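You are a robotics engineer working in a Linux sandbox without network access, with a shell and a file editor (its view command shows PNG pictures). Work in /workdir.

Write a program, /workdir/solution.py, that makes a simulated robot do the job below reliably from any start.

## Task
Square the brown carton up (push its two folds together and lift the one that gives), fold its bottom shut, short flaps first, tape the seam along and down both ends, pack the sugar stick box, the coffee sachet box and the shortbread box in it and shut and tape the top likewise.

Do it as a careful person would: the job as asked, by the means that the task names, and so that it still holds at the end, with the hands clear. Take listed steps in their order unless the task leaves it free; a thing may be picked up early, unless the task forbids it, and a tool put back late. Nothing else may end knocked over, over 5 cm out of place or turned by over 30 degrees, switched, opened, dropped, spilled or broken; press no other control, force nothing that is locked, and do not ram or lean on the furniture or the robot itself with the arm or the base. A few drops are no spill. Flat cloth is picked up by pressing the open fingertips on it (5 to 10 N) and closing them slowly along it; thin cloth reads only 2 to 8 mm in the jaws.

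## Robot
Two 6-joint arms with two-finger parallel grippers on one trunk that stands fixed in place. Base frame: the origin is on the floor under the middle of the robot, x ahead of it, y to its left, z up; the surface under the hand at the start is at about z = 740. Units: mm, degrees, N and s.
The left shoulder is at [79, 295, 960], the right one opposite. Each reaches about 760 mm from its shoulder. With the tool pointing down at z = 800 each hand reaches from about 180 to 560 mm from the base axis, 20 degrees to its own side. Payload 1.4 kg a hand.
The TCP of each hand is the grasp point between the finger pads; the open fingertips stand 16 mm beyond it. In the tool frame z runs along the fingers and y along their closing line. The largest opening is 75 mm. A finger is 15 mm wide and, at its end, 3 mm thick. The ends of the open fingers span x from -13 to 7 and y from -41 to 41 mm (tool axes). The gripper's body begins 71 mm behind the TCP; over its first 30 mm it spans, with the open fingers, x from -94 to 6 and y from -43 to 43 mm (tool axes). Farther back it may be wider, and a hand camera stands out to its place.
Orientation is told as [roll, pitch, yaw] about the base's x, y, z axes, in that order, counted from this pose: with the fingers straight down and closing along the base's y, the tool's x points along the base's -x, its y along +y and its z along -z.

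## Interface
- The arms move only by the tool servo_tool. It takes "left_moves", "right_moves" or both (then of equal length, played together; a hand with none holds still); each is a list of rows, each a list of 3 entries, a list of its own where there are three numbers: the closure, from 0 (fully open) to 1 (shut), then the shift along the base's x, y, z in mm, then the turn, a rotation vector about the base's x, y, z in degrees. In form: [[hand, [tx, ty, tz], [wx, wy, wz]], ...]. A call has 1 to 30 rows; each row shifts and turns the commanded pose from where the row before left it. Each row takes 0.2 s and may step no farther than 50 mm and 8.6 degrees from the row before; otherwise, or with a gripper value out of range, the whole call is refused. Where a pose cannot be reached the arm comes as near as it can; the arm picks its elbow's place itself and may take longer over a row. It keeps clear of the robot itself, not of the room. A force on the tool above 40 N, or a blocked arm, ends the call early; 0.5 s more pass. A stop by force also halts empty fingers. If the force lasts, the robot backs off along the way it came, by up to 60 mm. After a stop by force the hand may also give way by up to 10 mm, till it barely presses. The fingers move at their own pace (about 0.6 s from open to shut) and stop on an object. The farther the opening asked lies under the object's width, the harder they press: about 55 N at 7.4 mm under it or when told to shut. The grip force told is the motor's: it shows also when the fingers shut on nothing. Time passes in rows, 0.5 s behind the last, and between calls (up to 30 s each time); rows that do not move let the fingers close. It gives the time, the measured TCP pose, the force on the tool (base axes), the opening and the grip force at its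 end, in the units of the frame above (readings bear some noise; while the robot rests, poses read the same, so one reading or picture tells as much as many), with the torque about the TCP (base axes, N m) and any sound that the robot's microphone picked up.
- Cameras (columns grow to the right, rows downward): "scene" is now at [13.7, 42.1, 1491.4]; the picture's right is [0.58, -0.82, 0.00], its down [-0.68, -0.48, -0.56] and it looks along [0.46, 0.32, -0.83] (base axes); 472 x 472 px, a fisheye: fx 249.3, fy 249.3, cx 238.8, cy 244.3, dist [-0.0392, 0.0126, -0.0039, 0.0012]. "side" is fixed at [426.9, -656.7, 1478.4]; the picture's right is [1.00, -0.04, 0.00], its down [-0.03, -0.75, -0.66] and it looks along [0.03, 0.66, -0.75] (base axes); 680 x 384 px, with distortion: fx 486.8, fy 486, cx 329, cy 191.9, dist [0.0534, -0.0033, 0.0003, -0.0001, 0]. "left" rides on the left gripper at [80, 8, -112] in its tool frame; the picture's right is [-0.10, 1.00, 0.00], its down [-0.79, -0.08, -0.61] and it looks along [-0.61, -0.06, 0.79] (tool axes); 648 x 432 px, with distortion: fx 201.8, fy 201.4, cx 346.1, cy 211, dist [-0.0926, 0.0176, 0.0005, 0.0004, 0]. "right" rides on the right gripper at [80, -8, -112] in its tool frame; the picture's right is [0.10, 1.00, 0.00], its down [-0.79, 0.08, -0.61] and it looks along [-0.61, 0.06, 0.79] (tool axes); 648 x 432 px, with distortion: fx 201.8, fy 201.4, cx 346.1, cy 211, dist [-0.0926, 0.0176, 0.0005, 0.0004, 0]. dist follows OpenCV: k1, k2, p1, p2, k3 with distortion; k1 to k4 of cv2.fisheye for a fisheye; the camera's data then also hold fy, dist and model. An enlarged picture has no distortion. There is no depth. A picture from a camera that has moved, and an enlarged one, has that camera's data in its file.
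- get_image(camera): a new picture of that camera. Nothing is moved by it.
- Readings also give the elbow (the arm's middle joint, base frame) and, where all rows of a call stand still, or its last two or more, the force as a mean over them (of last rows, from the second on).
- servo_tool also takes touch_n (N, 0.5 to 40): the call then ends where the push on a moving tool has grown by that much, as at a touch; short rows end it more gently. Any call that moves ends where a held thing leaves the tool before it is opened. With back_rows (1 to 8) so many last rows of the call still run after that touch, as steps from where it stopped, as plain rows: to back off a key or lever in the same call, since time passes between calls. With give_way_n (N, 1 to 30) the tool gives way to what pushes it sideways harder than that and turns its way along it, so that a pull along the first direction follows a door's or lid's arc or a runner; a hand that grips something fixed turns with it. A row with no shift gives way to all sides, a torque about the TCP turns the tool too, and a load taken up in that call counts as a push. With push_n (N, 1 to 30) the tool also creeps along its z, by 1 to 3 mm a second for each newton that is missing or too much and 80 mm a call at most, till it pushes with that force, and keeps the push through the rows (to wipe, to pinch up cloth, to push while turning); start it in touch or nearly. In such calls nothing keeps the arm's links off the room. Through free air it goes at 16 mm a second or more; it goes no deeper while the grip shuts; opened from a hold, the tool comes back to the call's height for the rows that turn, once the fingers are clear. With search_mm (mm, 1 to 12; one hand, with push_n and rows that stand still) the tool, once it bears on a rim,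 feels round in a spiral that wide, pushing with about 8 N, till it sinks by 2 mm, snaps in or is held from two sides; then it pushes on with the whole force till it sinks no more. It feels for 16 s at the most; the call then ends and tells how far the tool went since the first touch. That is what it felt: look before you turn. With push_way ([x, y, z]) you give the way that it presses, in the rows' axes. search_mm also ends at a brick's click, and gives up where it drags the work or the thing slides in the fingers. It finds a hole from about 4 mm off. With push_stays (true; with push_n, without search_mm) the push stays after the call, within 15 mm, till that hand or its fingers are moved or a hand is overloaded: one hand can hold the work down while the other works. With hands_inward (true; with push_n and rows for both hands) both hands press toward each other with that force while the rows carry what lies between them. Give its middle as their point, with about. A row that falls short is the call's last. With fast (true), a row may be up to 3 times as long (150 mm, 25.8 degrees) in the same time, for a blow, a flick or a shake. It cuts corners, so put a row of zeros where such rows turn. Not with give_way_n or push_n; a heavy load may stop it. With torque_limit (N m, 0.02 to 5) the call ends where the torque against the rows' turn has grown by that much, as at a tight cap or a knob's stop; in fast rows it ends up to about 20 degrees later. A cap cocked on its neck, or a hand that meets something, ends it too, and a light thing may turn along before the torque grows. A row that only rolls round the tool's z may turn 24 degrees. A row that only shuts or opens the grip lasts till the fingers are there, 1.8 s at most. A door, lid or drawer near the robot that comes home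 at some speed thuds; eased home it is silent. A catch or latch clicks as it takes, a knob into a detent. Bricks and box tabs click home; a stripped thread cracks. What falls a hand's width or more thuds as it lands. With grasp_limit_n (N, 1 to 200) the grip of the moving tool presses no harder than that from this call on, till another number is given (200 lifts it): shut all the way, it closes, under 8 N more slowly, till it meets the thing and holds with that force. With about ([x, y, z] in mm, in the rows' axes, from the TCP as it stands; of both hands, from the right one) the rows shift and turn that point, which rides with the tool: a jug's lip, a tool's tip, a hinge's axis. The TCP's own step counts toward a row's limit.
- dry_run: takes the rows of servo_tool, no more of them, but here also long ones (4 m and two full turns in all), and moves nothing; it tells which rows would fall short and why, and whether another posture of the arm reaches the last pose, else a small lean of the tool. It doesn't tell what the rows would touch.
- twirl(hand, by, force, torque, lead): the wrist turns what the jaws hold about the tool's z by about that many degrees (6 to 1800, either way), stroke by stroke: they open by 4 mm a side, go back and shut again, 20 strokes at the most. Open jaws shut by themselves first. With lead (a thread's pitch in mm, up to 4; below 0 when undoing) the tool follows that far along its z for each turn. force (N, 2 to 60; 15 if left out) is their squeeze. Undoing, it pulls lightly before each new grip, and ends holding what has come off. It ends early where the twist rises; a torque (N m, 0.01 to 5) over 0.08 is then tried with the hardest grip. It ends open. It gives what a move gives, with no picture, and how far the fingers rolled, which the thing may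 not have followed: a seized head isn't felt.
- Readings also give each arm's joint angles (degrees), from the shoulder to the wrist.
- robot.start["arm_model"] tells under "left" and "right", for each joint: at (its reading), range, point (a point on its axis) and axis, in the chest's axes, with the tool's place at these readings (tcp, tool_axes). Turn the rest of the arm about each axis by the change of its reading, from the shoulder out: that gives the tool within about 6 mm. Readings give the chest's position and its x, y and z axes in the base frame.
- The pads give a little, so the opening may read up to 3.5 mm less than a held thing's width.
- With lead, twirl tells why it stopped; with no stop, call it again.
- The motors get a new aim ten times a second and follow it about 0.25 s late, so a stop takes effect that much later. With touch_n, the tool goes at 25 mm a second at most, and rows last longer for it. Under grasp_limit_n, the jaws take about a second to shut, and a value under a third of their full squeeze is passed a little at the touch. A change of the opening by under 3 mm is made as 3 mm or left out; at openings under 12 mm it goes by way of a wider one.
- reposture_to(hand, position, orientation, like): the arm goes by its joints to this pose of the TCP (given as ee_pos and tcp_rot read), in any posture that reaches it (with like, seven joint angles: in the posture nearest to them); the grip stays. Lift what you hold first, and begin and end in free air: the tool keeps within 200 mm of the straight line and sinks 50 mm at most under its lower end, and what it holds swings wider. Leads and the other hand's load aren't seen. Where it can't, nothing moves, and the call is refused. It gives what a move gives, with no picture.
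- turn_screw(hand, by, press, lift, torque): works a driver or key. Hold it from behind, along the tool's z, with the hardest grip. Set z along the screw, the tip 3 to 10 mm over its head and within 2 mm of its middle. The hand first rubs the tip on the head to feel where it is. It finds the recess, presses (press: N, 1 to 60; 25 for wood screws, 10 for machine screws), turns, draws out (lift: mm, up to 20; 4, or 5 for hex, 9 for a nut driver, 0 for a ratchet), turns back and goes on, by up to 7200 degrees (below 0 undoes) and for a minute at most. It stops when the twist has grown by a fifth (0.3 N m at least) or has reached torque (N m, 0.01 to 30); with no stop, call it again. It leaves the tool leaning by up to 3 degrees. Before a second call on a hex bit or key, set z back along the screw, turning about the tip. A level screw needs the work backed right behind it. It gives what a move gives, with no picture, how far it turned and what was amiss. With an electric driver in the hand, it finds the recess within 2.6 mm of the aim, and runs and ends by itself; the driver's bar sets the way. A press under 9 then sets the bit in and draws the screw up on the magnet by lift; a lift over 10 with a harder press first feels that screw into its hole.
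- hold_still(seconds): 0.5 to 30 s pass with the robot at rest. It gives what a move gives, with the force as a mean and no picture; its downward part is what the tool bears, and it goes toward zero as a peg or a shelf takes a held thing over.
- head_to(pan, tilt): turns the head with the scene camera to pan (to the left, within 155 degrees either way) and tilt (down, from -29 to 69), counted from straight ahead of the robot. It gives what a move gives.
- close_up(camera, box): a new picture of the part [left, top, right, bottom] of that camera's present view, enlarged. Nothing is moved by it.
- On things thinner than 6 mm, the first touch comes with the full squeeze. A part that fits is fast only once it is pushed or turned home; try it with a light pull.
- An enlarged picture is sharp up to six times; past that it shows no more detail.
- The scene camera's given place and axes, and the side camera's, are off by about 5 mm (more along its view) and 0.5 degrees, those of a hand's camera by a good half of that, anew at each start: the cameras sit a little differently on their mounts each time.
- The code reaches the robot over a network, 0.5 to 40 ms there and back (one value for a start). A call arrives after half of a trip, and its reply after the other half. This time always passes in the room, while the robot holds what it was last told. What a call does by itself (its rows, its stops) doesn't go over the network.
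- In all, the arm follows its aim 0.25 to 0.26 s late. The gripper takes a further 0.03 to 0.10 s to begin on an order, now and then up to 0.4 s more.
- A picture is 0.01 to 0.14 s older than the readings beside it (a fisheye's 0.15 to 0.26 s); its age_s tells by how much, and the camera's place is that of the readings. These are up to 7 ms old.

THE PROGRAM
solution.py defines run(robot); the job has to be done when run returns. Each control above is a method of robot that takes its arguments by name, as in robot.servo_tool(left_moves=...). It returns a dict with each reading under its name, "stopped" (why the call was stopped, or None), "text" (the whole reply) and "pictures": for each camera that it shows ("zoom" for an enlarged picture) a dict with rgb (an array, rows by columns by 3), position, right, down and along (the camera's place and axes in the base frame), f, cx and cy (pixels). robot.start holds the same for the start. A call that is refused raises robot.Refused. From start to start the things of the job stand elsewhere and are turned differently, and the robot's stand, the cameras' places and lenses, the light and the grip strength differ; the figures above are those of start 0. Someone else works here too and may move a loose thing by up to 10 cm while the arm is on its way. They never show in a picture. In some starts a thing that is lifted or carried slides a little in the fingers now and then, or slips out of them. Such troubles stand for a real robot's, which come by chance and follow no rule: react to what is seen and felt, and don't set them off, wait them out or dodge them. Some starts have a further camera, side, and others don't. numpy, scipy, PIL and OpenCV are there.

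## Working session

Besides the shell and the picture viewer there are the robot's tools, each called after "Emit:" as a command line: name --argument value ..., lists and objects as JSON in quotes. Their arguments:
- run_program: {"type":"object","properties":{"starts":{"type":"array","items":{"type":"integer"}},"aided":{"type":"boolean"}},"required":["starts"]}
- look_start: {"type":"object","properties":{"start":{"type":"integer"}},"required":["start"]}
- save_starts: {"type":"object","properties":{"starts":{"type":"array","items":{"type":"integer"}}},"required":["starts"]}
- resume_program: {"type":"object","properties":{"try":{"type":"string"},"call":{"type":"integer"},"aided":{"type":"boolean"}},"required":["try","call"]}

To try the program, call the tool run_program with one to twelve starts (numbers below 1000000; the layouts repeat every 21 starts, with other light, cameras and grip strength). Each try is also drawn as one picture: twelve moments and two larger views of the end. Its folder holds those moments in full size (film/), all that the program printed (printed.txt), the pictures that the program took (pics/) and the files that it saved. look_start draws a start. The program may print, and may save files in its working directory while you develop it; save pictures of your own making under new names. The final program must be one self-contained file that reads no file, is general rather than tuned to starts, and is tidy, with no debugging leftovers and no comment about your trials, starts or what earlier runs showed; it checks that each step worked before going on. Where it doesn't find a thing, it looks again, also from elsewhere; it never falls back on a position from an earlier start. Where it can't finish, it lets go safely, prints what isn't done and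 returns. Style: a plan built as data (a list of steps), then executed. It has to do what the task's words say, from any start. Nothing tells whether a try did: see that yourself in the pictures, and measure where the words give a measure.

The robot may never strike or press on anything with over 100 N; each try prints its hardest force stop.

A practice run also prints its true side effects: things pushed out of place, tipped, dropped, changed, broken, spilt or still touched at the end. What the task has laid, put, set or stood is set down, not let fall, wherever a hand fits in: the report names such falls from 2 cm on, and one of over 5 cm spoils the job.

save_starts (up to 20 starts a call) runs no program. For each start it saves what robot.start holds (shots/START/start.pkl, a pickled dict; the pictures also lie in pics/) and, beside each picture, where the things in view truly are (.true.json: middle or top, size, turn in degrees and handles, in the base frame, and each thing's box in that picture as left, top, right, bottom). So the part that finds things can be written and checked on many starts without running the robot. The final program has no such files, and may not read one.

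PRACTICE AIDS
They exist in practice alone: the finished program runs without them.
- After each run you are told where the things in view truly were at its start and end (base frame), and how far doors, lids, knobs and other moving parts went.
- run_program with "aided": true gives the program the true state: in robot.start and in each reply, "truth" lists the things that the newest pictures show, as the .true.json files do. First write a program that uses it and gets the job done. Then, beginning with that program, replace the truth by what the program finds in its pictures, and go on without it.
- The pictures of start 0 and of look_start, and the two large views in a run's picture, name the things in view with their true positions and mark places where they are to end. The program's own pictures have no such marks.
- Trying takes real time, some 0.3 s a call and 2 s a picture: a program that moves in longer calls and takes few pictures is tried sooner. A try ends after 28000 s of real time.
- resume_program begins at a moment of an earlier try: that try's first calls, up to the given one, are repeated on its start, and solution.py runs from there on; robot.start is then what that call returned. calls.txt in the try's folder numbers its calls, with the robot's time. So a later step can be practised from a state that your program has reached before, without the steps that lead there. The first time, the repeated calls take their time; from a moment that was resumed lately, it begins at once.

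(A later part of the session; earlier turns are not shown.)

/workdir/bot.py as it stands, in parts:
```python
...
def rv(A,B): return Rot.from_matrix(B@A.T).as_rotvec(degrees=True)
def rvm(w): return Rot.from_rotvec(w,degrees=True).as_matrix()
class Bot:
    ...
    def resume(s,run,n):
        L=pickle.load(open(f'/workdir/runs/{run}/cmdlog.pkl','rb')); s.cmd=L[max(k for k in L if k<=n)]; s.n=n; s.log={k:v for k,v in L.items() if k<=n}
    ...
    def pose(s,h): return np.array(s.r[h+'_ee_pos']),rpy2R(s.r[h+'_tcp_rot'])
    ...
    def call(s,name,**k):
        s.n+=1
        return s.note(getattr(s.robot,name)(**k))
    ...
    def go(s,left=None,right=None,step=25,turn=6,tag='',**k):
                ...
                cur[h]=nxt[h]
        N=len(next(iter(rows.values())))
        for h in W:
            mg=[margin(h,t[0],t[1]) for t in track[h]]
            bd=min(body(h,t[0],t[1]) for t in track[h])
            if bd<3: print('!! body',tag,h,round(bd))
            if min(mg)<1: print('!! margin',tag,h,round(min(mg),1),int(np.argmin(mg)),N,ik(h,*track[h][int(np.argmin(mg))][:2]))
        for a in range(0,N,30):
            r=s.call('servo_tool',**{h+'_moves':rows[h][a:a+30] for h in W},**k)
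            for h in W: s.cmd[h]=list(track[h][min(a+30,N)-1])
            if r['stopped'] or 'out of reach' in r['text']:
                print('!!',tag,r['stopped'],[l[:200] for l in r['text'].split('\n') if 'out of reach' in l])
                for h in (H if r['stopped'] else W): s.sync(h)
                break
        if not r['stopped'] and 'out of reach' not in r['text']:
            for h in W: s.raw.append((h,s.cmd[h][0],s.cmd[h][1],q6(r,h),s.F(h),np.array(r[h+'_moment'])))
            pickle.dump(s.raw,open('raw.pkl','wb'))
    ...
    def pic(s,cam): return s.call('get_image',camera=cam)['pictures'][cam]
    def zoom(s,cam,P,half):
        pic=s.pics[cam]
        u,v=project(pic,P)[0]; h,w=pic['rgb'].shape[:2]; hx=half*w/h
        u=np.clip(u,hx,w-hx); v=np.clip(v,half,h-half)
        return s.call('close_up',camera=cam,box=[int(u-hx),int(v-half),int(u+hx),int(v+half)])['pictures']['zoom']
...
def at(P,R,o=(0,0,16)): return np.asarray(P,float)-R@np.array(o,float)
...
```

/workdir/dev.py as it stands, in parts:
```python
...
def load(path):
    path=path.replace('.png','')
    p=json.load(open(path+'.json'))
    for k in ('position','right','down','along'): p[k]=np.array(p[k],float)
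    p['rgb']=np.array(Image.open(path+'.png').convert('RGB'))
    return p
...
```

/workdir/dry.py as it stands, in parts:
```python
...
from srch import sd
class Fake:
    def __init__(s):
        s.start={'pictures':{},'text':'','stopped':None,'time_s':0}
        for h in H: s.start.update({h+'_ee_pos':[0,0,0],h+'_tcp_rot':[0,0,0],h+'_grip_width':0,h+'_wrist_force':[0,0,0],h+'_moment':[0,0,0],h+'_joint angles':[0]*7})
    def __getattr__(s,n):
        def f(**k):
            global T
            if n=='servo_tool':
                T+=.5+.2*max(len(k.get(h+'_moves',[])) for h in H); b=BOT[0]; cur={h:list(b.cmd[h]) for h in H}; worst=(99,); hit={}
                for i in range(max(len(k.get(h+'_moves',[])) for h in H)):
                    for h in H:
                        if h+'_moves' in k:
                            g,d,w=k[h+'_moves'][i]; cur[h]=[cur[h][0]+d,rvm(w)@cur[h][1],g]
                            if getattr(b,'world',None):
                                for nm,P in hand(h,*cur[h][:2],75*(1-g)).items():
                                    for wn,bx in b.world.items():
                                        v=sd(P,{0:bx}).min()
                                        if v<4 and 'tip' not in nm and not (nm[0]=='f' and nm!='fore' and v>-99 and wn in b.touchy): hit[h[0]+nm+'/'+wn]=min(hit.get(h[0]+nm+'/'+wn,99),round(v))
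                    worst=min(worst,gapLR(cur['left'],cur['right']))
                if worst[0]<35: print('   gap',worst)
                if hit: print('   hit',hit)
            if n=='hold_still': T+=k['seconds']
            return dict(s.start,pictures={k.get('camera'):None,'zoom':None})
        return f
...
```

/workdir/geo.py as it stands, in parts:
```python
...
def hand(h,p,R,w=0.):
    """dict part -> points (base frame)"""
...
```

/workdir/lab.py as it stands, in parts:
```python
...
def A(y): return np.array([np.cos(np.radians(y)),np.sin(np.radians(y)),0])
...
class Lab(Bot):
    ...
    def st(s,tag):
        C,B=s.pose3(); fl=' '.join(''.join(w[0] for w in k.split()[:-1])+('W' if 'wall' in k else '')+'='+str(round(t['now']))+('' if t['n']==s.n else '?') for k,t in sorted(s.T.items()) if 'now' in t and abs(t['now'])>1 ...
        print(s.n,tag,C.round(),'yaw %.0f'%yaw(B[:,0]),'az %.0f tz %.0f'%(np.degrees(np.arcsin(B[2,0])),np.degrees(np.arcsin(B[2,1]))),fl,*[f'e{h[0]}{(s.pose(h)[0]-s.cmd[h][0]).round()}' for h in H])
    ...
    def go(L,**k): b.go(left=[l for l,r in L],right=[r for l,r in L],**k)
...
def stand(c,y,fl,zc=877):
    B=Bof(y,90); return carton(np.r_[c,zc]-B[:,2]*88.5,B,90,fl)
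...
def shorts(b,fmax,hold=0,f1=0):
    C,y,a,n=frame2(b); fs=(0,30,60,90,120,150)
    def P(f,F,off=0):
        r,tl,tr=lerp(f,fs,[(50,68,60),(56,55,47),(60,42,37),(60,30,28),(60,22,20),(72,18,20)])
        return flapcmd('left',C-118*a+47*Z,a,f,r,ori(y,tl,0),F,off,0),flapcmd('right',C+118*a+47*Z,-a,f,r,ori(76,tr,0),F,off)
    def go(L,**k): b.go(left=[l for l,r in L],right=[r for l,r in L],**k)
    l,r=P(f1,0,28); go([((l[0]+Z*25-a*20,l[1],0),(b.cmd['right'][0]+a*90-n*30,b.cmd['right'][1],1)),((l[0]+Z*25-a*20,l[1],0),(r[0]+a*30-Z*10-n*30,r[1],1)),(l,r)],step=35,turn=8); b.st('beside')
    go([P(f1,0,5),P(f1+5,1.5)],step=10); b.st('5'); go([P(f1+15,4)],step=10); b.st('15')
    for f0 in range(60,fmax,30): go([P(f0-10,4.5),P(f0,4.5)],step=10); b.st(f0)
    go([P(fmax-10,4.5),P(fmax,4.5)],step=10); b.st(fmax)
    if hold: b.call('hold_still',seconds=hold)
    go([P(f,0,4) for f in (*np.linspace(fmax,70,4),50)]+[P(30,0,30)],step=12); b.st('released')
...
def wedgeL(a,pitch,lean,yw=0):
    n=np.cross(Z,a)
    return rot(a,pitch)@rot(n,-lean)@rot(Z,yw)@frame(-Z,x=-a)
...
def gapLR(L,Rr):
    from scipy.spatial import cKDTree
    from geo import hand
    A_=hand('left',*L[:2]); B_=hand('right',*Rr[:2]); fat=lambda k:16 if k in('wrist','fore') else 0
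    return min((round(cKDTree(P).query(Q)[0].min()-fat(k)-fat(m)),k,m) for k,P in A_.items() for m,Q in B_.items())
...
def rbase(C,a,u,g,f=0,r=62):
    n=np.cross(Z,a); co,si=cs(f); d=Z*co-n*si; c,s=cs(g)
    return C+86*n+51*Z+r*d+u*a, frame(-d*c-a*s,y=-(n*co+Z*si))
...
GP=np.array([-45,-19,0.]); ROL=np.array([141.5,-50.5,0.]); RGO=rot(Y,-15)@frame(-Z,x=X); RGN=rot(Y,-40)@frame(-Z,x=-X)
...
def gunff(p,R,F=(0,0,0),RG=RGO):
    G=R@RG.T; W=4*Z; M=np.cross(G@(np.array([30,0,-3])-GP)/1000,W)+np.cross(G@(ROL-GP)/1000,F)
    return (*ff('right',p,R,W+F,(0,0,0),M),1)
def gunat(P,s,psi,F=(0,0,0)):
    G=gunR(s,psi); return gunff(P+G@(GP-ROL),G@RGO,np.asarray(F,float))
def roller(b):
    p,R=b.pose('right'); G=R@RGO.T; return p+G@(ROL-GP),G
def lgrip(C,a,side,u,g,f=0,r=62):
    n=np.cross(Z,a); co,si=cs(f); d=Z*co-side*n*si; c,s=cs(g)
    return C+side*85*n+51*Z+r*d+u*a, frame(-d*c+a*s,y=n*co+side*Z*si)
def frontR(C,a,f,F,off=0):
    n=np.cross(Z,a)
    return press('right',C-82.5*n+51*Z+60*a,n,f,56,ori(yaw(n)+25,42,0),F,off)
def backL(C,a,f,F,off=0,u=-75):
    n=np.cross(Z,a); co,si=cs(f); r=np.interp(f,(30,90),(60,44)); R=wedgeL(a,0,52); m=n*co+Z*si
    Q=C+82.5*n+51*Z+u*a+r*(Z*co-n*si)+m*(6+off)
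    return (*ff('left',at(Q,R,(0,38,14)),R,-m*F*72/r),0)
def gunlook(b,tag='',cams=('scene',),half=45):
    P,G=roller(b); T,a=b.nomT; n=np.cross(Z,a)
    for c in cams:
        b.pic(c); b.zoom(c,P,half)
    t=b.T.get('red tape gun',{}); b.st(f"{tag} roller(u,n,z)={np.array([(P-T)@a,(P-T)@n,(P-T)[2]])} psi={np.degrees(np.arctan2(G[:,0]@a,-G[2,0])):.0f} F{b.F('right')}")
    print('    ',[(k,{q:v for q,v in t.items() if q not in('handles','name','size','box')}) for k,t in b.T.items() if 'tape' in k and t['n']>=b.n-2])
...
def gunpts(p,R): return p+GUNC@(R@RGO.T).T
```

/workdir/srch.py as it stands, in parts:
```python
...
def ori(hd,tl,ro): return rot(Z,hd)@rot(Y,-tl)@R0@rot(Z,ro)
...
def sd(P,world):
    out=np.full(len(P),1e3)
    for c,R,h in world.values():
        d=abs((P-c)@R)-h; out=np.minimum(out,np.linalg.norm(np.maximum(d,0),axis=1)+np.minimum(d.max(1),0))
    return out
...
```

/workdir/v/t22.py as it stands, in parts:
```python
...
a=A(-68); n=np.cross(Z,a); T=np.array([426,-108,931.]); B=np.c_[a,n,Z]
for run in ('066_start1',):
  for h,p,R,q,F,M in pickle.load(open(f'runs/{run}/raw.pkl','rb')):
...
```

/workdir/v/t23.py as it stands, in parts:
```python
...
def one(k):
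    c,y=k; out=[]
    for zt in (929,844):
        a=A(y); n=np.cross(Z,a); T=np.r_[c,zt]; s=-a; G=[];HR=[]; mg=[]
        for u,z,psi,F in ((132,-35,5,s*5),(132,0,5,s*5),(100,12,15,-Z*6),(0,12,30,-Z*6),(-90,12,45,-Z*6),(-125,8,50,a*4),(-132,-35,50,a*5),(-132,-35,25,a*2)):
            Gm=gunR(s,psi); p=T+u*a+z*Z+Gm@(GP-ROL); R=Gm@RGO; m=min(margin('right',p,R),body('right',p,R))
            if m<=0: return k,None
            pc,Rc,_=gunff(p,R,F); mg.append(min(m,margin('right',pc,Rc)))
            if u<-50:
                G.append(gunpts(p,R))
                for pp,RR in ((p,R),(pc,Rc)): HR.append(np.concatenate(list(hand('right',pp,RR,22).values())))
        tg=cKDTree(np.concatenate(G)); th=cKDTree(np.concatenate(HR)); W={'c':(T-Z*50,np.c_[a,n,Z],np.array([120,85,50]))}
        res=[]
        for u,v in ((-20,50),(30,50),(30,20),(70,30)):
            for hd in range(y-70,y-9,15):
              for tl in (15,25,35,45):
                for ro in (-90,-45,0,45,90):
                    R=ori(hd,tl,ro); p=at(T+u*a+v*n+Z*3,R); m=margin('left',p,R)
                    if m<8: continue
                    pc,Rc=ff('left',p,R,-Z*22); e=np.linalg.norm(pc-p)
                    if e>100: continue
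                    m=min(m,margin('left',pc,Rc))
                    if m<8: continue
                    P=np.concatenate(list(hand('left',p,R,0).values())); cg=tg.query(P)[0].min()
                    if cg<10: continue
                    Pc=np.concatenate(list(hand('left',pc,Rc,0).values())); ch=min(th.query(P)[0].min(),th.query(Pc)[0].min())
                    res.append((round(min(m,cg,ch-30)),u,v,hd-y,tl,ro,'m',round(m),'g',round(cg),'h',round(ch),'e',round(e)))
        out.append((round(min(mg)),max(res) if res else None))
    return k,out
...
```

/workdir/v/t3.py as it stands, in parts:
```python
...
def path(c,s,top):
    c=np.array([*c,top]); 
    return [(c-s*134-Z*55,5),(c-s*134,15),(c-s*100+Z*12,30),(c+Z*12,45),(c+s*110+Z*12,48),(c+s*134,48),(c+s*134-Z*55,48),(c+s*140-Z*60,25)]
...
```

```bash
cd /workdir && sed -i 's/-Z\*22/-Z*16/; s/if e>100/if e>95/; s/for u,v in ((-20,50),(30,50),(30,20),(70,30))/for u,v in ((-50,60),(-20,60),(-20,35),(30,50))/; s/range(y-70,y-9,15)/range(y-85,y-9,15)/; s/for tl in (15,25,35,45)/for tl in (25,35,45,55)/' v/t23.py && python3 v/t23.py; cat > v/t24.py <<'E'
import json,glob,numpy as np,cv2
ims=[]
for s in range(21):
    T={}
    for f in glob.glob(f'shots/{s}/pics/*.true.json'):
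        for t in json.load(open(f))['things']: T[t['name']]=t
    print(s,' | '.join(f"{k.split()[0] if 'gun' not in k else 'gun'} {t['centre'][0]:.0f},{t['centre'][1]:.0f} {t['yaw']:.0f}" for k,t in sorted(T.items()) if k=='brown carton' or 'carton' not in k))
E
python3 v/t24.py
```

```text
((420, -40), -60) [(21, None), (21, (-4, -50, 60, -40, 55, 0, 'm', 34, 'g', 11, 'h', 26, 'e', 77))]
((420, -100), -60) [(22, None), (22, (13, -50, 60, -40, 55, -90, 'm', 35, 'g', 14, 'h', 43, 'e', 86))]
((420, -160), -60) [(24, None), (24, (18, -50, 60, -40, 55, -45, 'm', 38, 'g', 18, 'h', 52, 'e', 94))]
((470, -40), -60) [(27, None), (27, None)]
((470, -100), -60) [(29, None), (29, None)]
((470, -160), -60) [(31, None), (31, None)]
((420, -40), -50) [(28, (19, -50, 60, -40, 55, -90, 'm', 36, 'g', 19, 'h', 53, 'e', 77)), (28, (36, -50, 60, -40, 55, -45, 'm', 37, 'g', 36, 'h', 69, 'e', 75))]
((420, -100), -50) [(29, (32, -50, 60, -40, 55, -45, 'm', 40, 'g', 32, 'h', 65, 'e', 84)), (29, (41, -20, 60, -40, 55, -45, 'm', 41, 'g', 41, 'h', 71, 'e', 92))]
((420, -160), -50) [(30, (33, -50, 60, -40, 45, -45, 'm', 38, 'g', 33, 'h', 65, 'e', 90)), (25, (36, -50, 60, -55, 55, -45, 'm', 36, 'g', 38, 'h', 88, 'e', 90))]
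((470, -40), -50) [(34, None), (34, (19, -50, 60, -40, 55, -90, 'm', 35, 'g', 19, 'h', 51, 'e', 85))]
((470, -100), -50) [(36, (19, -50, 60, -40, 55, -90, 'm', 38, 'g', 19, 'h', 54, 'e', 93)), (36, (31, -50, 60, -40, 55, -45, 'm', 39, 'g', 31, 'h', 63, 'e', 92))]
((470, -160), -50) [(37, (11, -50, 60, -40, 45, -45, 'm', 11, 'g', 33, 'h', 48, 'e', 93)), (30, (10, -50, 60, -55, 45, 0, 'm', 23, 'g', 10, 'h', 47, 'e', 95))]
((420, -40), -40) [(35, (41, -20, 60, -40, 55, -45, 'm', 43, 'g', 41, 'h', 75, 'e', 84)), (35, (46, -20, 60, -55, 45, -45, 'm', 46, 'g', 47, 'h', 86, 'e', 73))]
((420, -100), -40) [(35, (38, -20, 60, -55, 55, -45, 'm', 38, 'g', 57, 'h', 96, 'e', 86)), (27, (47, -20, 60, -55, 45, -45, 'm', 48, 'g', 47, 'h', 93, 'e', 84))]
((420, -160), -40) [(27, (38, -50, 60, -55, 55, -45, 'm', 41, 'g', 38, 'h', 114, 'e', 91)), (16, (45, -20, 60, -55, 45, -45, 'm', 45, 'g', 47, 'h', 98, 'e', 95))]
((470, -40), -40) [(43, (36, -50, 60, -40, 55, -45, 'm', 41, 'g', 36, 'h', 70, 'e', 84)), (40, (41, -20, 60, -40, 55, -45, 'm', 42, 'g', 41, 'h', 74, 'e', 91))]
((470, -100), -40) [(35, (36, -50, 60, -40, 55, -45, 'm', 45, 'g', 36, 'h', 83, 'e', 94)), (31, (38, -50, 60, -55, 45, -45, 'm', 41, 'g', 38, 'h', 85, 'e', 84))]
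((470, -160), -40) [(28, (16, -50, 60, -40, 35, -45, 'm', 16, 'g', 24, 'h', 69, 'e', 88)), (18, (36, -50, 60, -55, 45, -45, 'm', 36, 'g', 38, 'h', 92, 'e', 94))]
((420, -40), -30) [(35, (47, 30, 50, -40, 45, -45, 'm', 51, 'g', 47, 'h', 82, 'e', 93)), (29, (50, 30, 50, -55, 45, -45, 'm', 50, 'g', 59, 'h', 96, 'e', 87))]
((420, -100), -30) [(27, (44, -20, 60, -55, 55, -45, 'm', 44, 'g', 57, 'h', 127, 'e', 90)), (16, (47, -20, 60, -55, 45, -45, 'm', 53, 'g', 47, 'h', 110, 'e', 87))]
((420, -160), -30) None
((470, -40), -30) [(34, (39, -20, 60, -55, 55, -45, 'm', 39, 'g', 57, 'h', 103, 'e', 86)), (30, (47, -20, 60, -55, 45, -45, 'm', 48, 'g', 47, 'h', 95, 'e', 83))]
((470, -100), -30) [(27, (38, -50, 60, -55, 55, -45, 'm', 43, 'g', 38, 'h', 114, 'e', 90)), (17, (47, -20, 60, -55, 45, -45, 'm', 51, 'g', 47, 'h', 103, 'e', 93))]
((470, -160), -30) [(20, (38, -50, 60, -55, 45, -45, 'm', 38, 'g', 38, 'h', 101, 'e', 95)), (5, (38, -50, 60, -70, 55, -45, 'm', 38, 'g', 39, 'h', 128, 'e', 95))]
0 brown 418,-45 -94 | coffee 395,153 -14 | shortbread 524,367 -8 | sugar 376,278 -68
1 brown 471,-60 -88 | coffee 462,197 -97 | shortbread 582,190 12 | sugar 330,179 31
2 brown 339,-45 -90 | coffee 410,192 -80 | shortbread 564,231 -20 | sugar 318,294 85
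3 brown 495,-15 -90 | coffee 497,315 73 | shortbread 648,229 134 | sugar 438,166 31
4 brown 493,-203 -102 | coffee 551,236 145 | shortbread 474,52 -87 | sugar 353,84 -157
5 brown 473,-170 -81 | coffee 754,114 80 | shortbread 615,42 88 | sugar 483,202 -169
6 coffee 440,288 -81 | shortbread 564,182 5 | sugar 317,215 -178
7 brown 467,-54 -89 | coffee 484,147 -59 | shortbread 641,289 -82 | sugar 324,317 -13
8 brown 494,-222 -95 | coffee 521,38 155 | shortbread 616,170 24 | sugar 482,182 104
9 brown 349,-172 -77 | coffee 514,32 95 | shortbread 654,10 -157 | sugar 351,130 121
10 brown 451,-59 -104 | coffee 448,211 -69 | shortbread 539,277 -91 | sugar 338,262 109
11 brown 366,-137 -88 | coffee 489,90 -80 | gun 540,-490 9 | shortbread 533,239 -163 | sugar 342,131 -89
12 coffee 495,245 -90 | shortbread 629,278 153 | sugar 373,221 -7
13 brown 395,-65 -90 | coffee 392,293 -173 | shortbread 590,183 -11 | sugar 281,173 -131
14 brown 502,-170 -94 | coffee 550,93 -94 | shortbread 672,132 129 | sugar 718,-134 -38
15 brown 445,-126 -67 | coffee 429,273 167 | shortbread 605,224 104 | sugar 386,101 -63
16 brown 457,-147 -82 | coffee 509,90 -84 | shortbread 620,212 19 | sugar 340,111 -135
17 brown 336,-73 -89 | coffee 377,213 115 | shortbread 530,179 -92 | sugar 271,160 -99
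18 brown 371,-82 -90 | coffee 447,171 -47 | shortbread 595,96 -176 | sugar 338,159 -99
19 brown 459,-134 -69 | coffee 484,119 -74 | shortbread 437,260 -154 | sugar 308,67 102
20 brown 491,-117 -60 | coffee 537,129 -106 | shortbread 675,168 174 | sugar 393,172 87
```

```bash
cd /workdir
cat > solution.py <<'E'
import sys; sys.path.insert(0,'/workdir')
from lab import *
def run(robot):
    b=Lab(robot); b.resume('066_start1',112)
    a=A(-68); n=np.cross(Z,a); T=np.array([426,-108,931.]); s=-a; b.nomT=T,a
    def L(F):
        R=rot(a,-5)@wedgeL(a,0,52); return (*ff('left',at(T-75*a+Z*5,R),R,-Z*F),0)
    def rep(tag): b.st(f"{tag} F{b.F('left')} dq{ik('left',*b.cmd['left'][:2])-q6(b.r,'left')} p{b.pose('left')[0]}")
    for F in (16,18,20,22,24,27):
        r=b.go(left=L(F),step=3); rep(F)
        if r['stopped']: break
    b.go(left=L(0)); b.go(left=L(10),step=10); rep('again')
    for k in range(3):
        r=b.call('servo_tool',left_moves=[[0,[0,0,0],[0,0,0]]]*10,push_n=25,push_way=[0,0,-1],push_stays=True); rep('push'); print(r['stopped'],[l for l in r['text'].split('\n') if not l.startswith(('left','right','chest','time','head'))])
    b.call('hold_still',seconds=3); rep('later')
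E
```

```text
(no output)
```

Emit:
resume_program --try "066_start1" --call 112 --aided true

```text
start 1: the program ran to its end; ended at 385 s after 8 calls; force stops 0; side effects: order carton front bottom is still touched; order gun is still touched; order carton back bottom is still touched; picture: runs/071_start1/film.png
truly, at the start (base frame, mm): brown carton middle [471.0, -60.0, 742.0], turned -88.0 degrees; sugar stick box middle [330.0, 179.0, 758.0], turned 31.0 degrees; brown carton inside top [427.0, -62.0, 828.0], turned -88.0 degrees; coffee sachet box middle [462.0, 197.0, 760.0], turned -97.0 degrees; shortbread box middle [582.0, 190.0, 757.0], turned 12.0 degrees; brown carton left bottom flap middle [380.0, -29.0, 749.0], turned to 0.0 degrees (shut 90.0, open 0.0); brown carton front bottom flap middle [377.0, -64.0, 742.0], turned to 0.0 degrees (shut 90.0, open 0.0); brown carton back bottom flap middle [384.0, -234.0, 752.0], turned to 0.0 degrees (shut 90.0, open 0.0); brown carton left wall middle [470.0, -25.0, 749.0], turned to 2.0 degrees (shut 90.0, open 0.0); brown carton right bottom flap middle [390.0, -269.0, 745.0], turned to -0.0 degrees (shut 90.0, open 0.0); brown carton back wall middle [478.0, -230.0, 752.0], turned to 178.0 degrees (shut 90.0, open 0.0); brown carton left top flap middle [559.0, -21.0, 749.0], turned to 0.0 degrees (shut 90.0, open 0.0); brown carton right wall middle [480.0, -265.0, 745.0], turned to 2.0 degrees (shut 90.0, open 0.0); brown carton front top flap middle [565.0, -56.0, 742.0], turned to 0.0 degrees (shut 90.0, open 0.0); brown carton back top flap middle [572.0, -226.0, 752.0], turned to 0.0 degrees (shut 90.0, open 0.0); brown carton right top flap middle [570.0, -261.0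, 745.0], turned to -0.0 degrees (shut 90.0, open 0.0)
truly, at the end (base frame, mm): brown carton middle [365.0, -149.0, 876.0], turned -69.0 degrees; sugar stick box middle [330.0, 179.0, 758.0], turned 31.0 degrees; brown carton inside top [446.0, -117.0, 921.0], turned -69.0 degrees; coffee sachet box middle [462.0, 198.0, 760.0], turned -96.0 degrees; shortbread box middle [582.0, 190.0, 757.0], turned 12.0 degrees; brown carton back bottom flap middle [491.0, -102.0, 944.0], turned to 66.4 degrees (shut 90.0, open 0.0); red tape gun middle [456.0, -322.0, 943.0], turned -176.0 degrees; brown carton front bottom flap middle [404.0, -133.0, 938.0], turned to 75.9 degrees (shut 90.0, open 0.0); brown carton left bottom flap middle [417.0, -45.0, 921.0], turned to 92.6 degrees (shut 90.0, open 0.0); brown carton right bottom flap middle [475.0, -191.0, 924.0], turned to 88.8 degrees (shut 90.0, open 0.0); brown carton back wall middle [528.0, -88.0, 876.0], turned to 90.7 degrees (shut 90.0, open 0.0); brown carton left wall middle [402.0, -4.0, 876.0], turned to 89.3 degrees (shut 90.0, open 0.0); brown carton right wall middle [490.0, -232.0, 876.0], turned to 89.3 degrees (shut 90.0, open 0.0); brown carton left top flap middle [402.0, -4.0, 787.0], turned to -0.0 degrees (shut 90.0, open 0.0); brown carton front top flap middle [364.0, -149.0, 783.0], turned to -1.1 degrees (shut 90.0, open 0.0); brown carton right top flap middle [490.0, -232.0, 787.0], turned to 0.0 degrees (shut 90.0, open 0.0)
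truly, parts that move: brown carton left bottom flap turns from 90 (shut) to 0 (open) degrees: 0 at the start, 0 to 92.7 on the way, 92.6 at the end; brown carton front bottom flap turns from 90 (shut) to 0 (open) degrees: 0 at the start, 0 to 90.3 on the way, 75.9 at the end; brown carton back bottom flap turns from 90 (shut) to 0 (open) degrees: 0 at the start, 0 to 90.3 on the way, 66.4 at the end; brown carton left wall turns from 90 (shut) to 0 (open) degrees: 2 at the start, 2 to 90.2 on the way, 89.3 at the end; brown carton right bottom flap turns from 90 (shut) to 0 (open) degrees: -0 at the start, -0 to 90.8 on the way, 88.8 at the end; brown carton back wall turns from 90 (shut) to 0 (open) degrees: 178 at the start, 89.8 to 178 on the way, 90.7 at the end; brown carton left top flap turns from 90 (shut) to 0 (open) degrees: 0 at the start, 0 to 0 on the way, -0 at the end; brown carton right wall turns from 90 (shut) to 0 (open) degrees: 2 at the start, 2 to 90.2 on the way, 89.3 at the end
113 16 F[-4.7  2.7 10.9] dq[-0.3  4.2  3.5 11.6  2.1  0.6] p[399.7 -27.7 937.5] [ 427. -107.  876.] yaw -68 az 0 tz -90 bb=90 fb=90 ft=4 lb=93 lW=89 rb=90 el[ 47. -45.  75.] er[-11.  -1. -40.]
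!!  stopped in row 5 (left hand): the arm was blocked (hand on something outside); the commanded pose is now the measured one []
114 18 F[-0.1 -0.3  0.5] dq[ 0.  -0.  -0.1  0.   0.1  0. ] p[415.6 -42.1 961.9] [ 430. -106.  876.] yaw -68 az 0 tz -90 bb=61 fb=71 ft=2 lb=93 lW=88 rb=89 el[0. 0. 0.] er[0. 0. 0.]
116 again F[-4.3  2.5 11.4] dq[-0.   1.8  3.6  5.4  2.1  0.1] p[396.9 -27.9 939.4] [ 429. -104.  876.] yaw -68 az 0 tz -90 bb=90 fb=86 ft=2 lb=93 lW=90 rb=90 el[ 27. -27.  48.] er[0. 0. 0.]
117 push F[-3.   1.   0.6] dq[-0.  -0.8  1.3 25.4  3.9 -1.5] p[430.4 -59.7 957.9] [ 430. -105.  876.] yaw -68 az 0 tz -90 bb=60 fb=76 ft=2 lb=93 lW=90 rb=89 el[ 60. -59.  66.] er[-14.   2. -28.]
stopped in row 10 (left hand): the arm was blocked (hand on something outside); the commanded pose is now the measured one ['stops so far: 2', 'stopped in row 10 (left hand): the arm was blocked (hand on something outside); the commanded pose is now the measured one']
118 push F[-1.6 -0.6  8.9] dq[ 0.1 -5.2 -2.4 40.3  3.8 -1.2] p[446.2 -69.4 941.2] [ 434. -105.  876.] yaw -68 az 0 tz -90 bb=69 fb=89 lb=93 lW=88 rb=90 el[ 76. -69.  50.] er[-14.   2. -28.]
None ['stops so far: 2']
119 push F[-2.1  1.1 -0.5] dq[  0.2 -10.   -3.8  61.1   6.3  -4.1] p[462.4 -89.8 961.3] [ 446. -118.  876.] yaw -69 az 0 tz -90 bb=66 fb=76 lb=93 lW=89 rb=89 el[ 92. -89.  70.] er[-28.   2. -52.]
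stopped in row 10 (left hand): the arm was blocked (hand on something outside); the commanded pose is now the measured one ['stops so far: 3', 'stopped in row 10 (left hand): the arm was blocked (hand on something outside); the commanded pose is now the measured one']
120 later F[-1.3  1.8  1.1] dq[  0.2 -10.   -3.7  60.9   6.2  -4. ] p[462.6 -89.7 960.8] [ 446. -118.  876.] yaw -69 az 0 tz -90 bb=66 fb=76 lb=93 lW=89 rb=89 el[ 92. -89.  69.] er[-28.   2. -52.]
```

```bash
cd /workdir
cat >> lab.py <<'E'
def heard(b): return ' '.join(l for l in b.r['text'].split('\n') if 'heard' in l)
def ffmax(h,p,R,d,emax=88,Fmax=22):
    e=np.linalg.norm(ff(h,p,R,d*10)[0]-p)/10; return ff(h,p,R,d*min(Fmax,emax/e))
E
cat > solution.py <<'E'
import sys; sys.path.insert(0,'/workdir')
from lab import *
def run(robot):
    b=Lab(robot); b.resume('060_start1',78)
    C=np.array([380,-40,877.]); a=A(-88); n=np.cross(Z,a); b.world=stand(C[:2],-88,dict(lb=88,rb=88,bb=-4))
    G=lambda f:lgrip(C,a,-1,-88,68,f)
    p,R=rbase(C,a,70,55,-8); p2,R2=rbase(C,a,70,65,0); b.go(right=[(p,R,.5),(p,R,.5),(p2+a*80-Z*10,R2,.5),(p2+a*100-n*90-Z*10,ori(70,60,0),.5),(np.array([330,-340,1000.]),ori(45,42,0),.2)],turn=8); b.st('right off')
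    b.world=None
    c=np.array([602,-469,768.]); B=rot(Z,18); Gp=c+B@GP; R=B@RGN
    b.go(right=[(np.array([400,-420,960.]),ori(18,40,0),.2),(Gp-R[:,2]*80,R,.2),(Gp,R,.2)],step=25); b.go(right=[(None,None,.6),(None,None,1)]); print(b.r['right_grip_width'])
    G2=np.array([450,-470,768.]); B2=rot(Z,55)
    r=b.go(right=[gunff(Gp+Z*15,R,RG=RGN),gunff(G2+Z*15,B2@RGN,RG=RGN),(G2,B2@RGN,1)],step=20,turn=5)
    if r['stopped']: print(r['text']); return
    R=B2@RGN; b.go(right=[(G2,R,.3),(G2,R,.3),(G2+Z*90,R,.3),(np.array([350,-370,990.]),ori(65,42,0),1)])
    y=-45; C=np.array([425,-105,877.]); a=A(y); n=np.cross(Z,a)
    b.go(left=(*G(0),1),step=10,turn=3); b.st('placed')
    b.go(left=[(*G(f),1) for f in np.linspace(0,58,7)],turn=4); b.st('bent')
    Q=lambda *k:frontR(C,a,*k); b.world=stand(C[:2],y,dict(lb=88,rb=88,fb=58))
    b.go(right=[Q(50,0,40),Q(58,0,6),Q(60,2)],step=15,turn=8); b.st('on it')
    p,R=G(58); b.go(left=[(p,R,.6),(p,R,.6),(p-R[:,2]*90,R,.6)]); b.st('let go')
    b.go(right=[Q(65,5),Q(75,6),Q(90,6),Q(90,12)],step=8); b.st('pinned')
    G=lambda f:lgrip(C,a,1,-85,60,f); b.world=stand(C[:2],y,dict(lb=88,rb=88,fb=90))
    p,R=G(0); b.go(left=[(p-R[:,2]*110,R,0),(p,R,0)],step=25,turn=8); b.go(left=[(p,R,.5),(p,R,1)]); b.st('gripped'); b.world=None
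    b.go(left=[(*G(f),1) for f in np.linspace(0,62,7)],turn=4); b.call('hold_still',seconds=4); b.st('bent')
    p,R=G(35); b.go(left=[(p,R,1),(p,R,.6),(p,R,.6),(p-R[:,2]*90,R,.6)],turn=8); b.st('let go')
    P=lambda *k:backL(C,a,*k); b.world=stand(C[:2],y,dict(lb=88,rb=88,fb=90,bb=33))
    p,R,_=P(32,0,20); b.go(left=[(p-a*70+Z*20,R,0),(p,R,0)],step=25,turn=8); b.st('behind'); b.world=None
    for f0 in (50,70,90): b.go(left=[P(f0-15,4),P(f0,6)],step=8); b.st(f0)
    T=C+Z*54.5; R=rot(a,-4)@wedgeL(a,0,42); b.go(left=(*ffmax('left',at(T-75*a+Z*5,R),R,-Z),0)); b.st('hold'); b.world=stand(C[:2],y,dict(lb=88,rb=88,fb=90,bb=90))
    R2=B2@RGO
    b.go(right=[Q(80,0,20),Q(60,0,40),(G2+Z*200,ori(20,30,0),.3),(G2+Z*100,ori(-35,20,0),.3),(G2+Z*100,rot(Z,-80)@R0,.3),(G2+Z*90,R2,.3),(G2,R2,.3)],turn=8.5); b.st('at gun')
    b.go(right=[(None,None,.6),(None,None,1)]); print(b.r['right_grip_width'])
    r=b.go(right=[gunff(G2+Z*40,R2),gunff(G2+Z*100,R2)],step=20); b.st('gun up')
    p,R,_=b.cmd['right']; p2,R2,_=gunat(T+190*a-40*Z,-a,5)
    r=b.go(right=[(np.array([420,-440,960.]),rvm(rv(R,R2)*.3)@R,1),(p2,R2,1)],step=25,turn=6)
    b.call('head_to',pan=-25,tilt=50); b.nomT=T,a; gunlook(b,'beside')
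E
python3 dry.py | cut -c1-160
```

```text
79 right off t=4
0
84 placed t=18
85 bent t=23
86 on it t=26
   hit {'lrail/bb': 2}
87 let go t=28
   hit {'rf+/fW': -2, 'rf-/fW': -2}
88 pinned t=31
90 gripped t=35
92 bent t=44
93 let go t=46
94 behind t=48
95 50 t=51
96 70 t=53
97 90 t=55
98 hold t=56
   hit {'rf+/fW': 1, 'rf-/fW': 3}
100 at gun t=65
0
102 gun up t=68
!! margin  right -58.1 17 30 [-27.7  38.2  62.7 106.4  29.3 176.1]
105 beside roller(u,n,z)=[-524.4 -331.4 -979.8] psi=-69 F[0 0 0] t=75
     []
```

```bash
cd /workdir && cat >> lab.py <<'E'
def jpath(h,A_,B_,g,N=8):
    qa,qb=ik(h,*A_[:2]),ik(h,*B_[:2]); return [(*fk(h,qa+(qb-qa)*k),g) for k in np.linspace(0,1,N+1)[1:]]
E
python3 - <<'E'
s=open('/workdir/solution.py').read()
s=s.replace("""r=b.go(right=[(np.array([420,-440,960.]),rvm(rv(R,R2)*.3)@R,1),(p2,R2,1)],step=25,turn=6)""","""W=jpath('right',b.cmd['right'],gunat(T+230*a+20*Z,-a,10),1); print([(round(gunpts(*w[:2])[:,2].min()),round(sd(gunpts(*w[:2]),b.world).min())) for w in W]); r=b.go(right=W+[(p2,R2,1)],step=25,turn=6)""").replace("from lab import *","from lab import *; from srch import sd")
open('/workdir/solution.py','w').write(s)
E
python3 dry.py | cut -c1-160 | tail -5
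```

```text
0
102 gun up t=68
[(868, 55), (875, 39), (880, 8), (888, -2), (906, -2), (908, 9), (927, 62), (972, 126)]
106 beside roller(u,n,z)=[-524.4 -331.4 -979.8] psi=-69 F[0 0 0] t=76
     []
```

```bash
cd /workdir && python3 - <<'E'
s=open('/workdir/solution.py').read()
s=s.replace("""W=jpath('right',b.cmd['right'],gunat(T+230*a+20*Z,-a,10),1);""","""W=jpath('right',b.cmd['right'],gunat(np.array([540,-430,930.]),A(105),10),1);""")
open('/workdir/solution.py','w').write(s)
E
python3 dry.py | cut -c1-160 | tail -4
```

```text
102 gun up t=68
[(863, 69), (865, 57), (868, 30), (874, 13), (886, 39), (888, 84), (909, 140), (951, 205)]
106 beside roller(u,n,z)=[-524.4 -331.4 -979.8] psi=-69 F[0 0 0] t=77
     []
```

```bash
cd /workdir && sed -i 's/gunff(G2+Z\*100,R2)\],step=20/gunff(G2+Z*110-Y*50,R2)],step=20/' solution.py && python3 dry.py | cut -c1-160 | tail -4
```

```text
102 gun up t=68
[(871, 114), (872, 87), (874, 55), (880, 42), (889, 63), (891, 101), (911, 149), (951, 205)]
106 beside roller(u,n,z)=[-524.4 -331.4 -979.8] psi=-69 F[0 0 0] t=77
     []
```

Emit:
resume_program --try "060_start1" --call 78 --aided true

```text
start 1: the program ran to its end; ended at 371 s after 29 calls; force stops 0; side effects: order carton back bottom is still touched; order carton front bottom is still touched; order gun is still touched; picture: runs/072_start1/film.png
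truly, at the start (base frame, mm): brown carton middle [471.0, -60.0, 742.0], turned -88.0 degrees; sugar stick box middle [330.0, 179.0, 758.0], turned 31.0 degrees; brown carton inside top [427.0, -62.0, 828.0], turned -88.0 degrees; coffee sachet box middle [462.0, 197.0, 760.0], turned -97.0 degrees; shortbread box middle [582.0, 190.0, 757.0], turned 12.0 degrees; brown carton left bottom flap middle [380.0, -29.0, 749.0], turned to 0.0 degrees (shut 90.0, open 0.0); brown carton front bottom flap middle [377.0, -64.0, 742.0], turned to 0.0 degrees (shut 90.0, open 0.0); brown carton back bottom flap middle [384.0, -234.0, 752.0], turned to 0.0 degrees (shut 90.0, open 0.0); brown carton left wall middle [470.0, -25.0, 749.0], turned to 2.0 degrees (shut 90.0, open 0.0); brown carton right bottom flap middle [390.0, -269.0, 745.0], turned to -0.0 degrees (shut 90.0, open 0.0); brown carton back wall middle [478.0, -230.0, 752.0], turned to 178.0 degrees (shut 90.0, open 0.0); brown carton left top flap middle [559.0, -21.0, 749.0], turned to 0.0 degrees (shut 90.0, open 0.0); brown carton right wall middle [480.0, -265.0, 745.0], turned to 2.0 degrees (shut 90.0, open 0.0); brown carton front top flap middle [565.0, -56.0, 742.0], turned to 0.0 degrees (shut 90.0, open 0.0); brown carton back top flap middle [572.0, -226.0, 752.0], turned to 0.0 degrees (shut 90.0, open 0.0); brown carton right top flap middle [570.0, -261.0, 745.0], turned to -0.0 degrees (shut 90.0, open 0.0)
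truly, at the end (base frame, mm): brown carton middle [370.0, -167.0, 876.0], turned -43.0 degrees; sugar stick box middle [330.0, 179.0, 758.0], turned 31.0 degrees; brown carton inside top [429.0, -104.0, 921.0], turned -43.0 degrees; coffee sachet box middle [462.0, 198.0, 760.0], turned -96.0 degrees; brown carton left bottom flap middle [373.0, -52.0, 921.0], turned to 92.7 degrees (shut 90.0, open 0.0); red tape gun middle [581.0, -265.0, 1031.0], turned -19.0 degrees; brown carton left wall middle [343.0, -22.0, 876.0], turned to 88.4 degrees (shut 90.0, open 0.0); brown carton front bottom flap middle [400.0, -135.0, 927.0], turned to 89.6 degrees (shut 90.0, open 0.0); brown carton back bottom flap middle [463.0, -75.0, 927.0], turned to 90.3 degrees (shut 90.0, open 0.0); brown carton back wall middle [492.0, -44.0, 876.0], turned to 91.6 degrees (shut 90.0, open 0.0); brown carton left top flap middle [343.0, -22.0, 786.0], turned to -0.0 degrees (shut 90.0, open 0.0); brown carton right bottom flap middle [489.0, -158.0, 923.0], turned to 90.0 degrees (shut 90.0, open 0.0); brown carton front top flap middle [371.0, -166.0, 783.0], turned to 2.4 degrees (shut 90.0, open 0.0); brown carton back top flap middle [492.0, -44.0, 783.0], turned to 0.2 degrees (shut 90.0, open 0.0); brown carton right wall middle [520.0, -189.0, 876.0], turned to 88.4 degrees (shut 90.0, open 0.0); brown carton right top flap middle [520.0, -189.0, 787.0], turned to 0.0 degrees (shut 90.0, open 0.0)
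truly, parts that move: brown carton left bottom flap turns from 90 (shut) to 0 (open) degrees: 0 at the start, 0 to 92.9 on the way, 92.7 at the end; brown carton front bottom flap turns from 90 (shut) to 0 (open) degrees: 0 at the start, -2.4 to 90.4 on the way, 89.6 at the end; brown carton back bottom flap turns from 90 (shut) to 0 (open) degrees: 0 at the start, -3.3 to 90.3 on the way, 90.3 at the end; brown carton left wall turns from 90 (shut) to 0 (open) degrees: 2 at the start, 2 to 90.1 on the way, 88.4 at the end; brown carton right bottom flap turns from 90 (shut) to 0 (open) degrees: -0 at the start, -0 to 90.9 on the way, 90 at the end; brown carton back wall turns from 90 (shut) to 0 (open) degrees: 178 at the start, 89.9 to 178 on the way, 91.6 at the end; brown carton left top flap turns from 90 (shut) to 0 (open) degrees: 0 at the start, 0 to 0 on the way, -0 at the end; brown carton right wall turns from 90 (shut) to 0 (open) degrees: 2 at the start, 2 to 90.1 on the way, 88.4 at the end
79 right off [384. -46. 877.] yaw -88 az 0 tz -90 fb=-2 lb=93 lW=88 rb=87 el[ 0. -2.  2.] er[ 0. -2. -4.]
21.8
84 placed [435. -99. 883.] yaw -45 az 0 tz -86 lb=93 lW=88 rb=87 el[3. 4. 3.] er[-2. -3. -3.]
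85 bent [ 431. -108.  881.] yaw -45 az 2 tz -88 fb=54 lb=93 lW=90 rb=88 el[6. 0. 6.] er[-2. -3. -3.]
86 on it [ 432. -107.  879.] yaw -44 az 1 tz -89 fb=54 lb=93 lW=89 rb=87 el[5. 0. 6.] er[-2. -2.  7.]
87 let go [ 436. -102.  876.] yaw -43 az 0 tz -90 fb=46 lb=93 lW=88 rb=87 el[ 0. -3.  1.] er[-1. -1.  8.]
88 pinned [ 432. -106.  876.] yaw -43 az 0 tz -90 fb=90 ft=3 lb=93 lW=88 rb=90 el[ 0. -3.  1.] er[34. 18. 45.]
90 gripped [ 432. -106.  876.] yaw -43 az 0 tz -90 bb=2 fb=90 ft=3 lb=93 lW=88 rb=90 el[ 0.  2. -2.] er[34. 18. 45.]
92 bent [ 431. -106.  876.] yaw -43 az 0 tz -90 bb=62 fb=90 ft=3 lb=93 lW=88 rb=91 el[ 3.  4. -2.] er[33. 18. 45.]
93 let go [ 431. -106.  876.] yaw -43 az 0 tz -90 bb=34 fb=90 ft=3 lb=93 lW=88 rb=91 el[ 2. -3.  1.] er[33. 18. 45.]
94 behind [ 431. -106.  876.] yaw -43 az 0 tz -90 bb=34 fb=90 ft=3 lb=93 lW=88 rb=91 el[-1.  0. -3.] er[33. 18. 45.]
95 50 [ 431. -106.  876.] yaw -43 az 0 tz -90 bb=61 fb=90 ft=3 lb=93 lW=88 rb=91 el[27. -3. 30.] er[33. 18. 45.]
96 70 [ 431. -106.  876.] yaw -43 az 0 tz -90 bb=82 fb=90 ft=3 lb=93 lW=88 rb=91 el[ 25. -15.  38.] er[33. 18. 45.]
97 90 [ 431. -106.  876.] yaw -43 az 0 tz -90 bb=86 fb=90 ft=3 lb=93 lW=88 rb=91 el[ 31. -30.  57.] er[33. 18. 45.]
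98 hold [ 431. -106.  876.] yaw -43 az 0 tz -90 bb=90 fb=90 ft=3 lb=93 lW=88 rb=91 el[ 40. -40.  60.] er[33. 18. 45.]
100 at gun [ 431. -106.  876.] yaw -43 az 0 tz -90 bb=90 fb=90 ft=3 lb=93 lW=88 rb=90 el[ 40. -40.  61.] er[-1. -1.  2.]
21.8
102 gun up [ 431. -106.  876.] yaw -43 az 0 tz -90 bb=90 fb=90 ft=3 lb=93 lW=88 rb=90 el[ 40. -40.  61.] er[ -7.  -6. -14.]
[(871, 114), (872, 87), (874, 55), (880, 42), (889, 63), (891, 101), (911, 149), (951, 205)]
107 beside roller(u,n,z)=[181.1  -6.  -45.4] psi=4 F[-2.8  0.6 -4.7] [ 431. -106.  876.] yaw -43 az 0 tz -90 bb=90 fb=90 ft=2 lb=93 lW=88 rb=90 el[ 40. -40.  61.] er[-10.  -1. -36.]
     [('red tape gun', {'centre': [581.0, -265.0, 1031.0], 'yaw': -19.0, 'tilt': 93, 'foot_top_z': [870.0, 1192.0], 'n': 107})]
```

```bash
cd /workdir && python3 - <<'E'
s=open('dry.py').read()
s=s.replace("worst=(99,); hit={}","worst=(99,); hit={}; wg=99")
s=s.replace("                if worst[0]<35:","""                    if getattr(b,'gun',0): wg=min(wg,cKDTree(gunpts(*cur['right'][:2])).query(np.concatenate(list(hand('left',*cur['left'][:2],75*(1-cur['left'][2])).values())))[0].min())
                if wg<25: print('   gun gap',round(wg))
                if worst[0]<35:""").replace("class Fake","from scipy.spatial import cKDTree\nclass Fake")
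open('dry.py','w').write(s)
E
cat > solution.py <<'E'
import sys; sys.path.insert(0,'/workdir')
from lab import *
def run(robot):
    b=Lab(robot); b.resume('072_start1',107); b.gun=1
    y=-43; a=A(y); n=np.cross(Z,a); T=np.array([431,-106,929.]); s=-a; b.nomT=T,a
    g=lambda u,z,psi,F=(0,0,0),no=-6:gunat(T+(u-5)*a+(z+1)*Z+no*n,s,psi,F)
    def look(tag,cam='side'):
        P,G=roller(b); b.pic(cam); b.zoom(cam,P+a*10,45); b.st(f"{tag} roller(u,n,z)={np.array([(P-T)@a,(P-T)@n,(P-T)[2]])+[9,9,7]} psi={np.degrees(np.arctan2(G[:,0]@a,-G[2,0])):.0f} {heard(b)}")
    b.go(right=g(150,-33,5,no=-2),step=15)
    b.go(right=[g(132,-33,5,no=-2),g(132,-33,5,s*4.2,-2)],step=8); look('wall')
    b.go(right=[g(132,0,5,s*4.2,-2)],step=6); look('up')
    b.go(right=[g(132,8,7,no=-2),g(128,20,12),g(113,18,18)],step=8); look('over')
    b.go(right=[g(113,10,18,-Z*6),g(70,10,22,-Z*6),g(25,10,25,-Z*6)],step=8); look('top')
    R1=rot(a,-4)@wedgeL(a,0,42); p1=at(T-75*a+Z*7,R1); R=ori(y-45,52,-45); p=at(T-30*a+50*n+Z*3,R)
    b.go(left=[(p1-a*35,R1,0),(p1-a*70+n*40+Z*20,R1,.5),(p+n*70-a*60+Z*35,R,1),(p+n*50+Z*35,R,1)],step=25,turn=8); b.st('waiting')
    b.go(right=[g(-40,10,35,-Z*6),g(-122,10,48,-Z*6)],step=8); look('end')
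    b.go(left=[(p+Z*15,R,1),(*ffmax('left',p,R,-Z,92),1)],step=15); b.st('held')
    b.go(right=[g(-125,12,50),g(-140,8,50),g(-140,-8,50)],step=8); look('round')
    b.go(right=[g(-134,-10,50,a*5)],step=8); look('in')
    b.go(right=[g(-134,-42,50,a*5)],step=6); look('down')
    b.go(right=[g(-134,-42,35,a*3)],turn=3); look('tilt35')
    b.go(right=[g(-134,-42,20,a*3)],turn=3); look('tilt20')
    b.go(right=[g(-170,-42,20)],step=8); look('away')
E
python3 dry.py | cut -c1-60 | grep -v roller
```

```text
117 waiting t=17
120 held t=26
```

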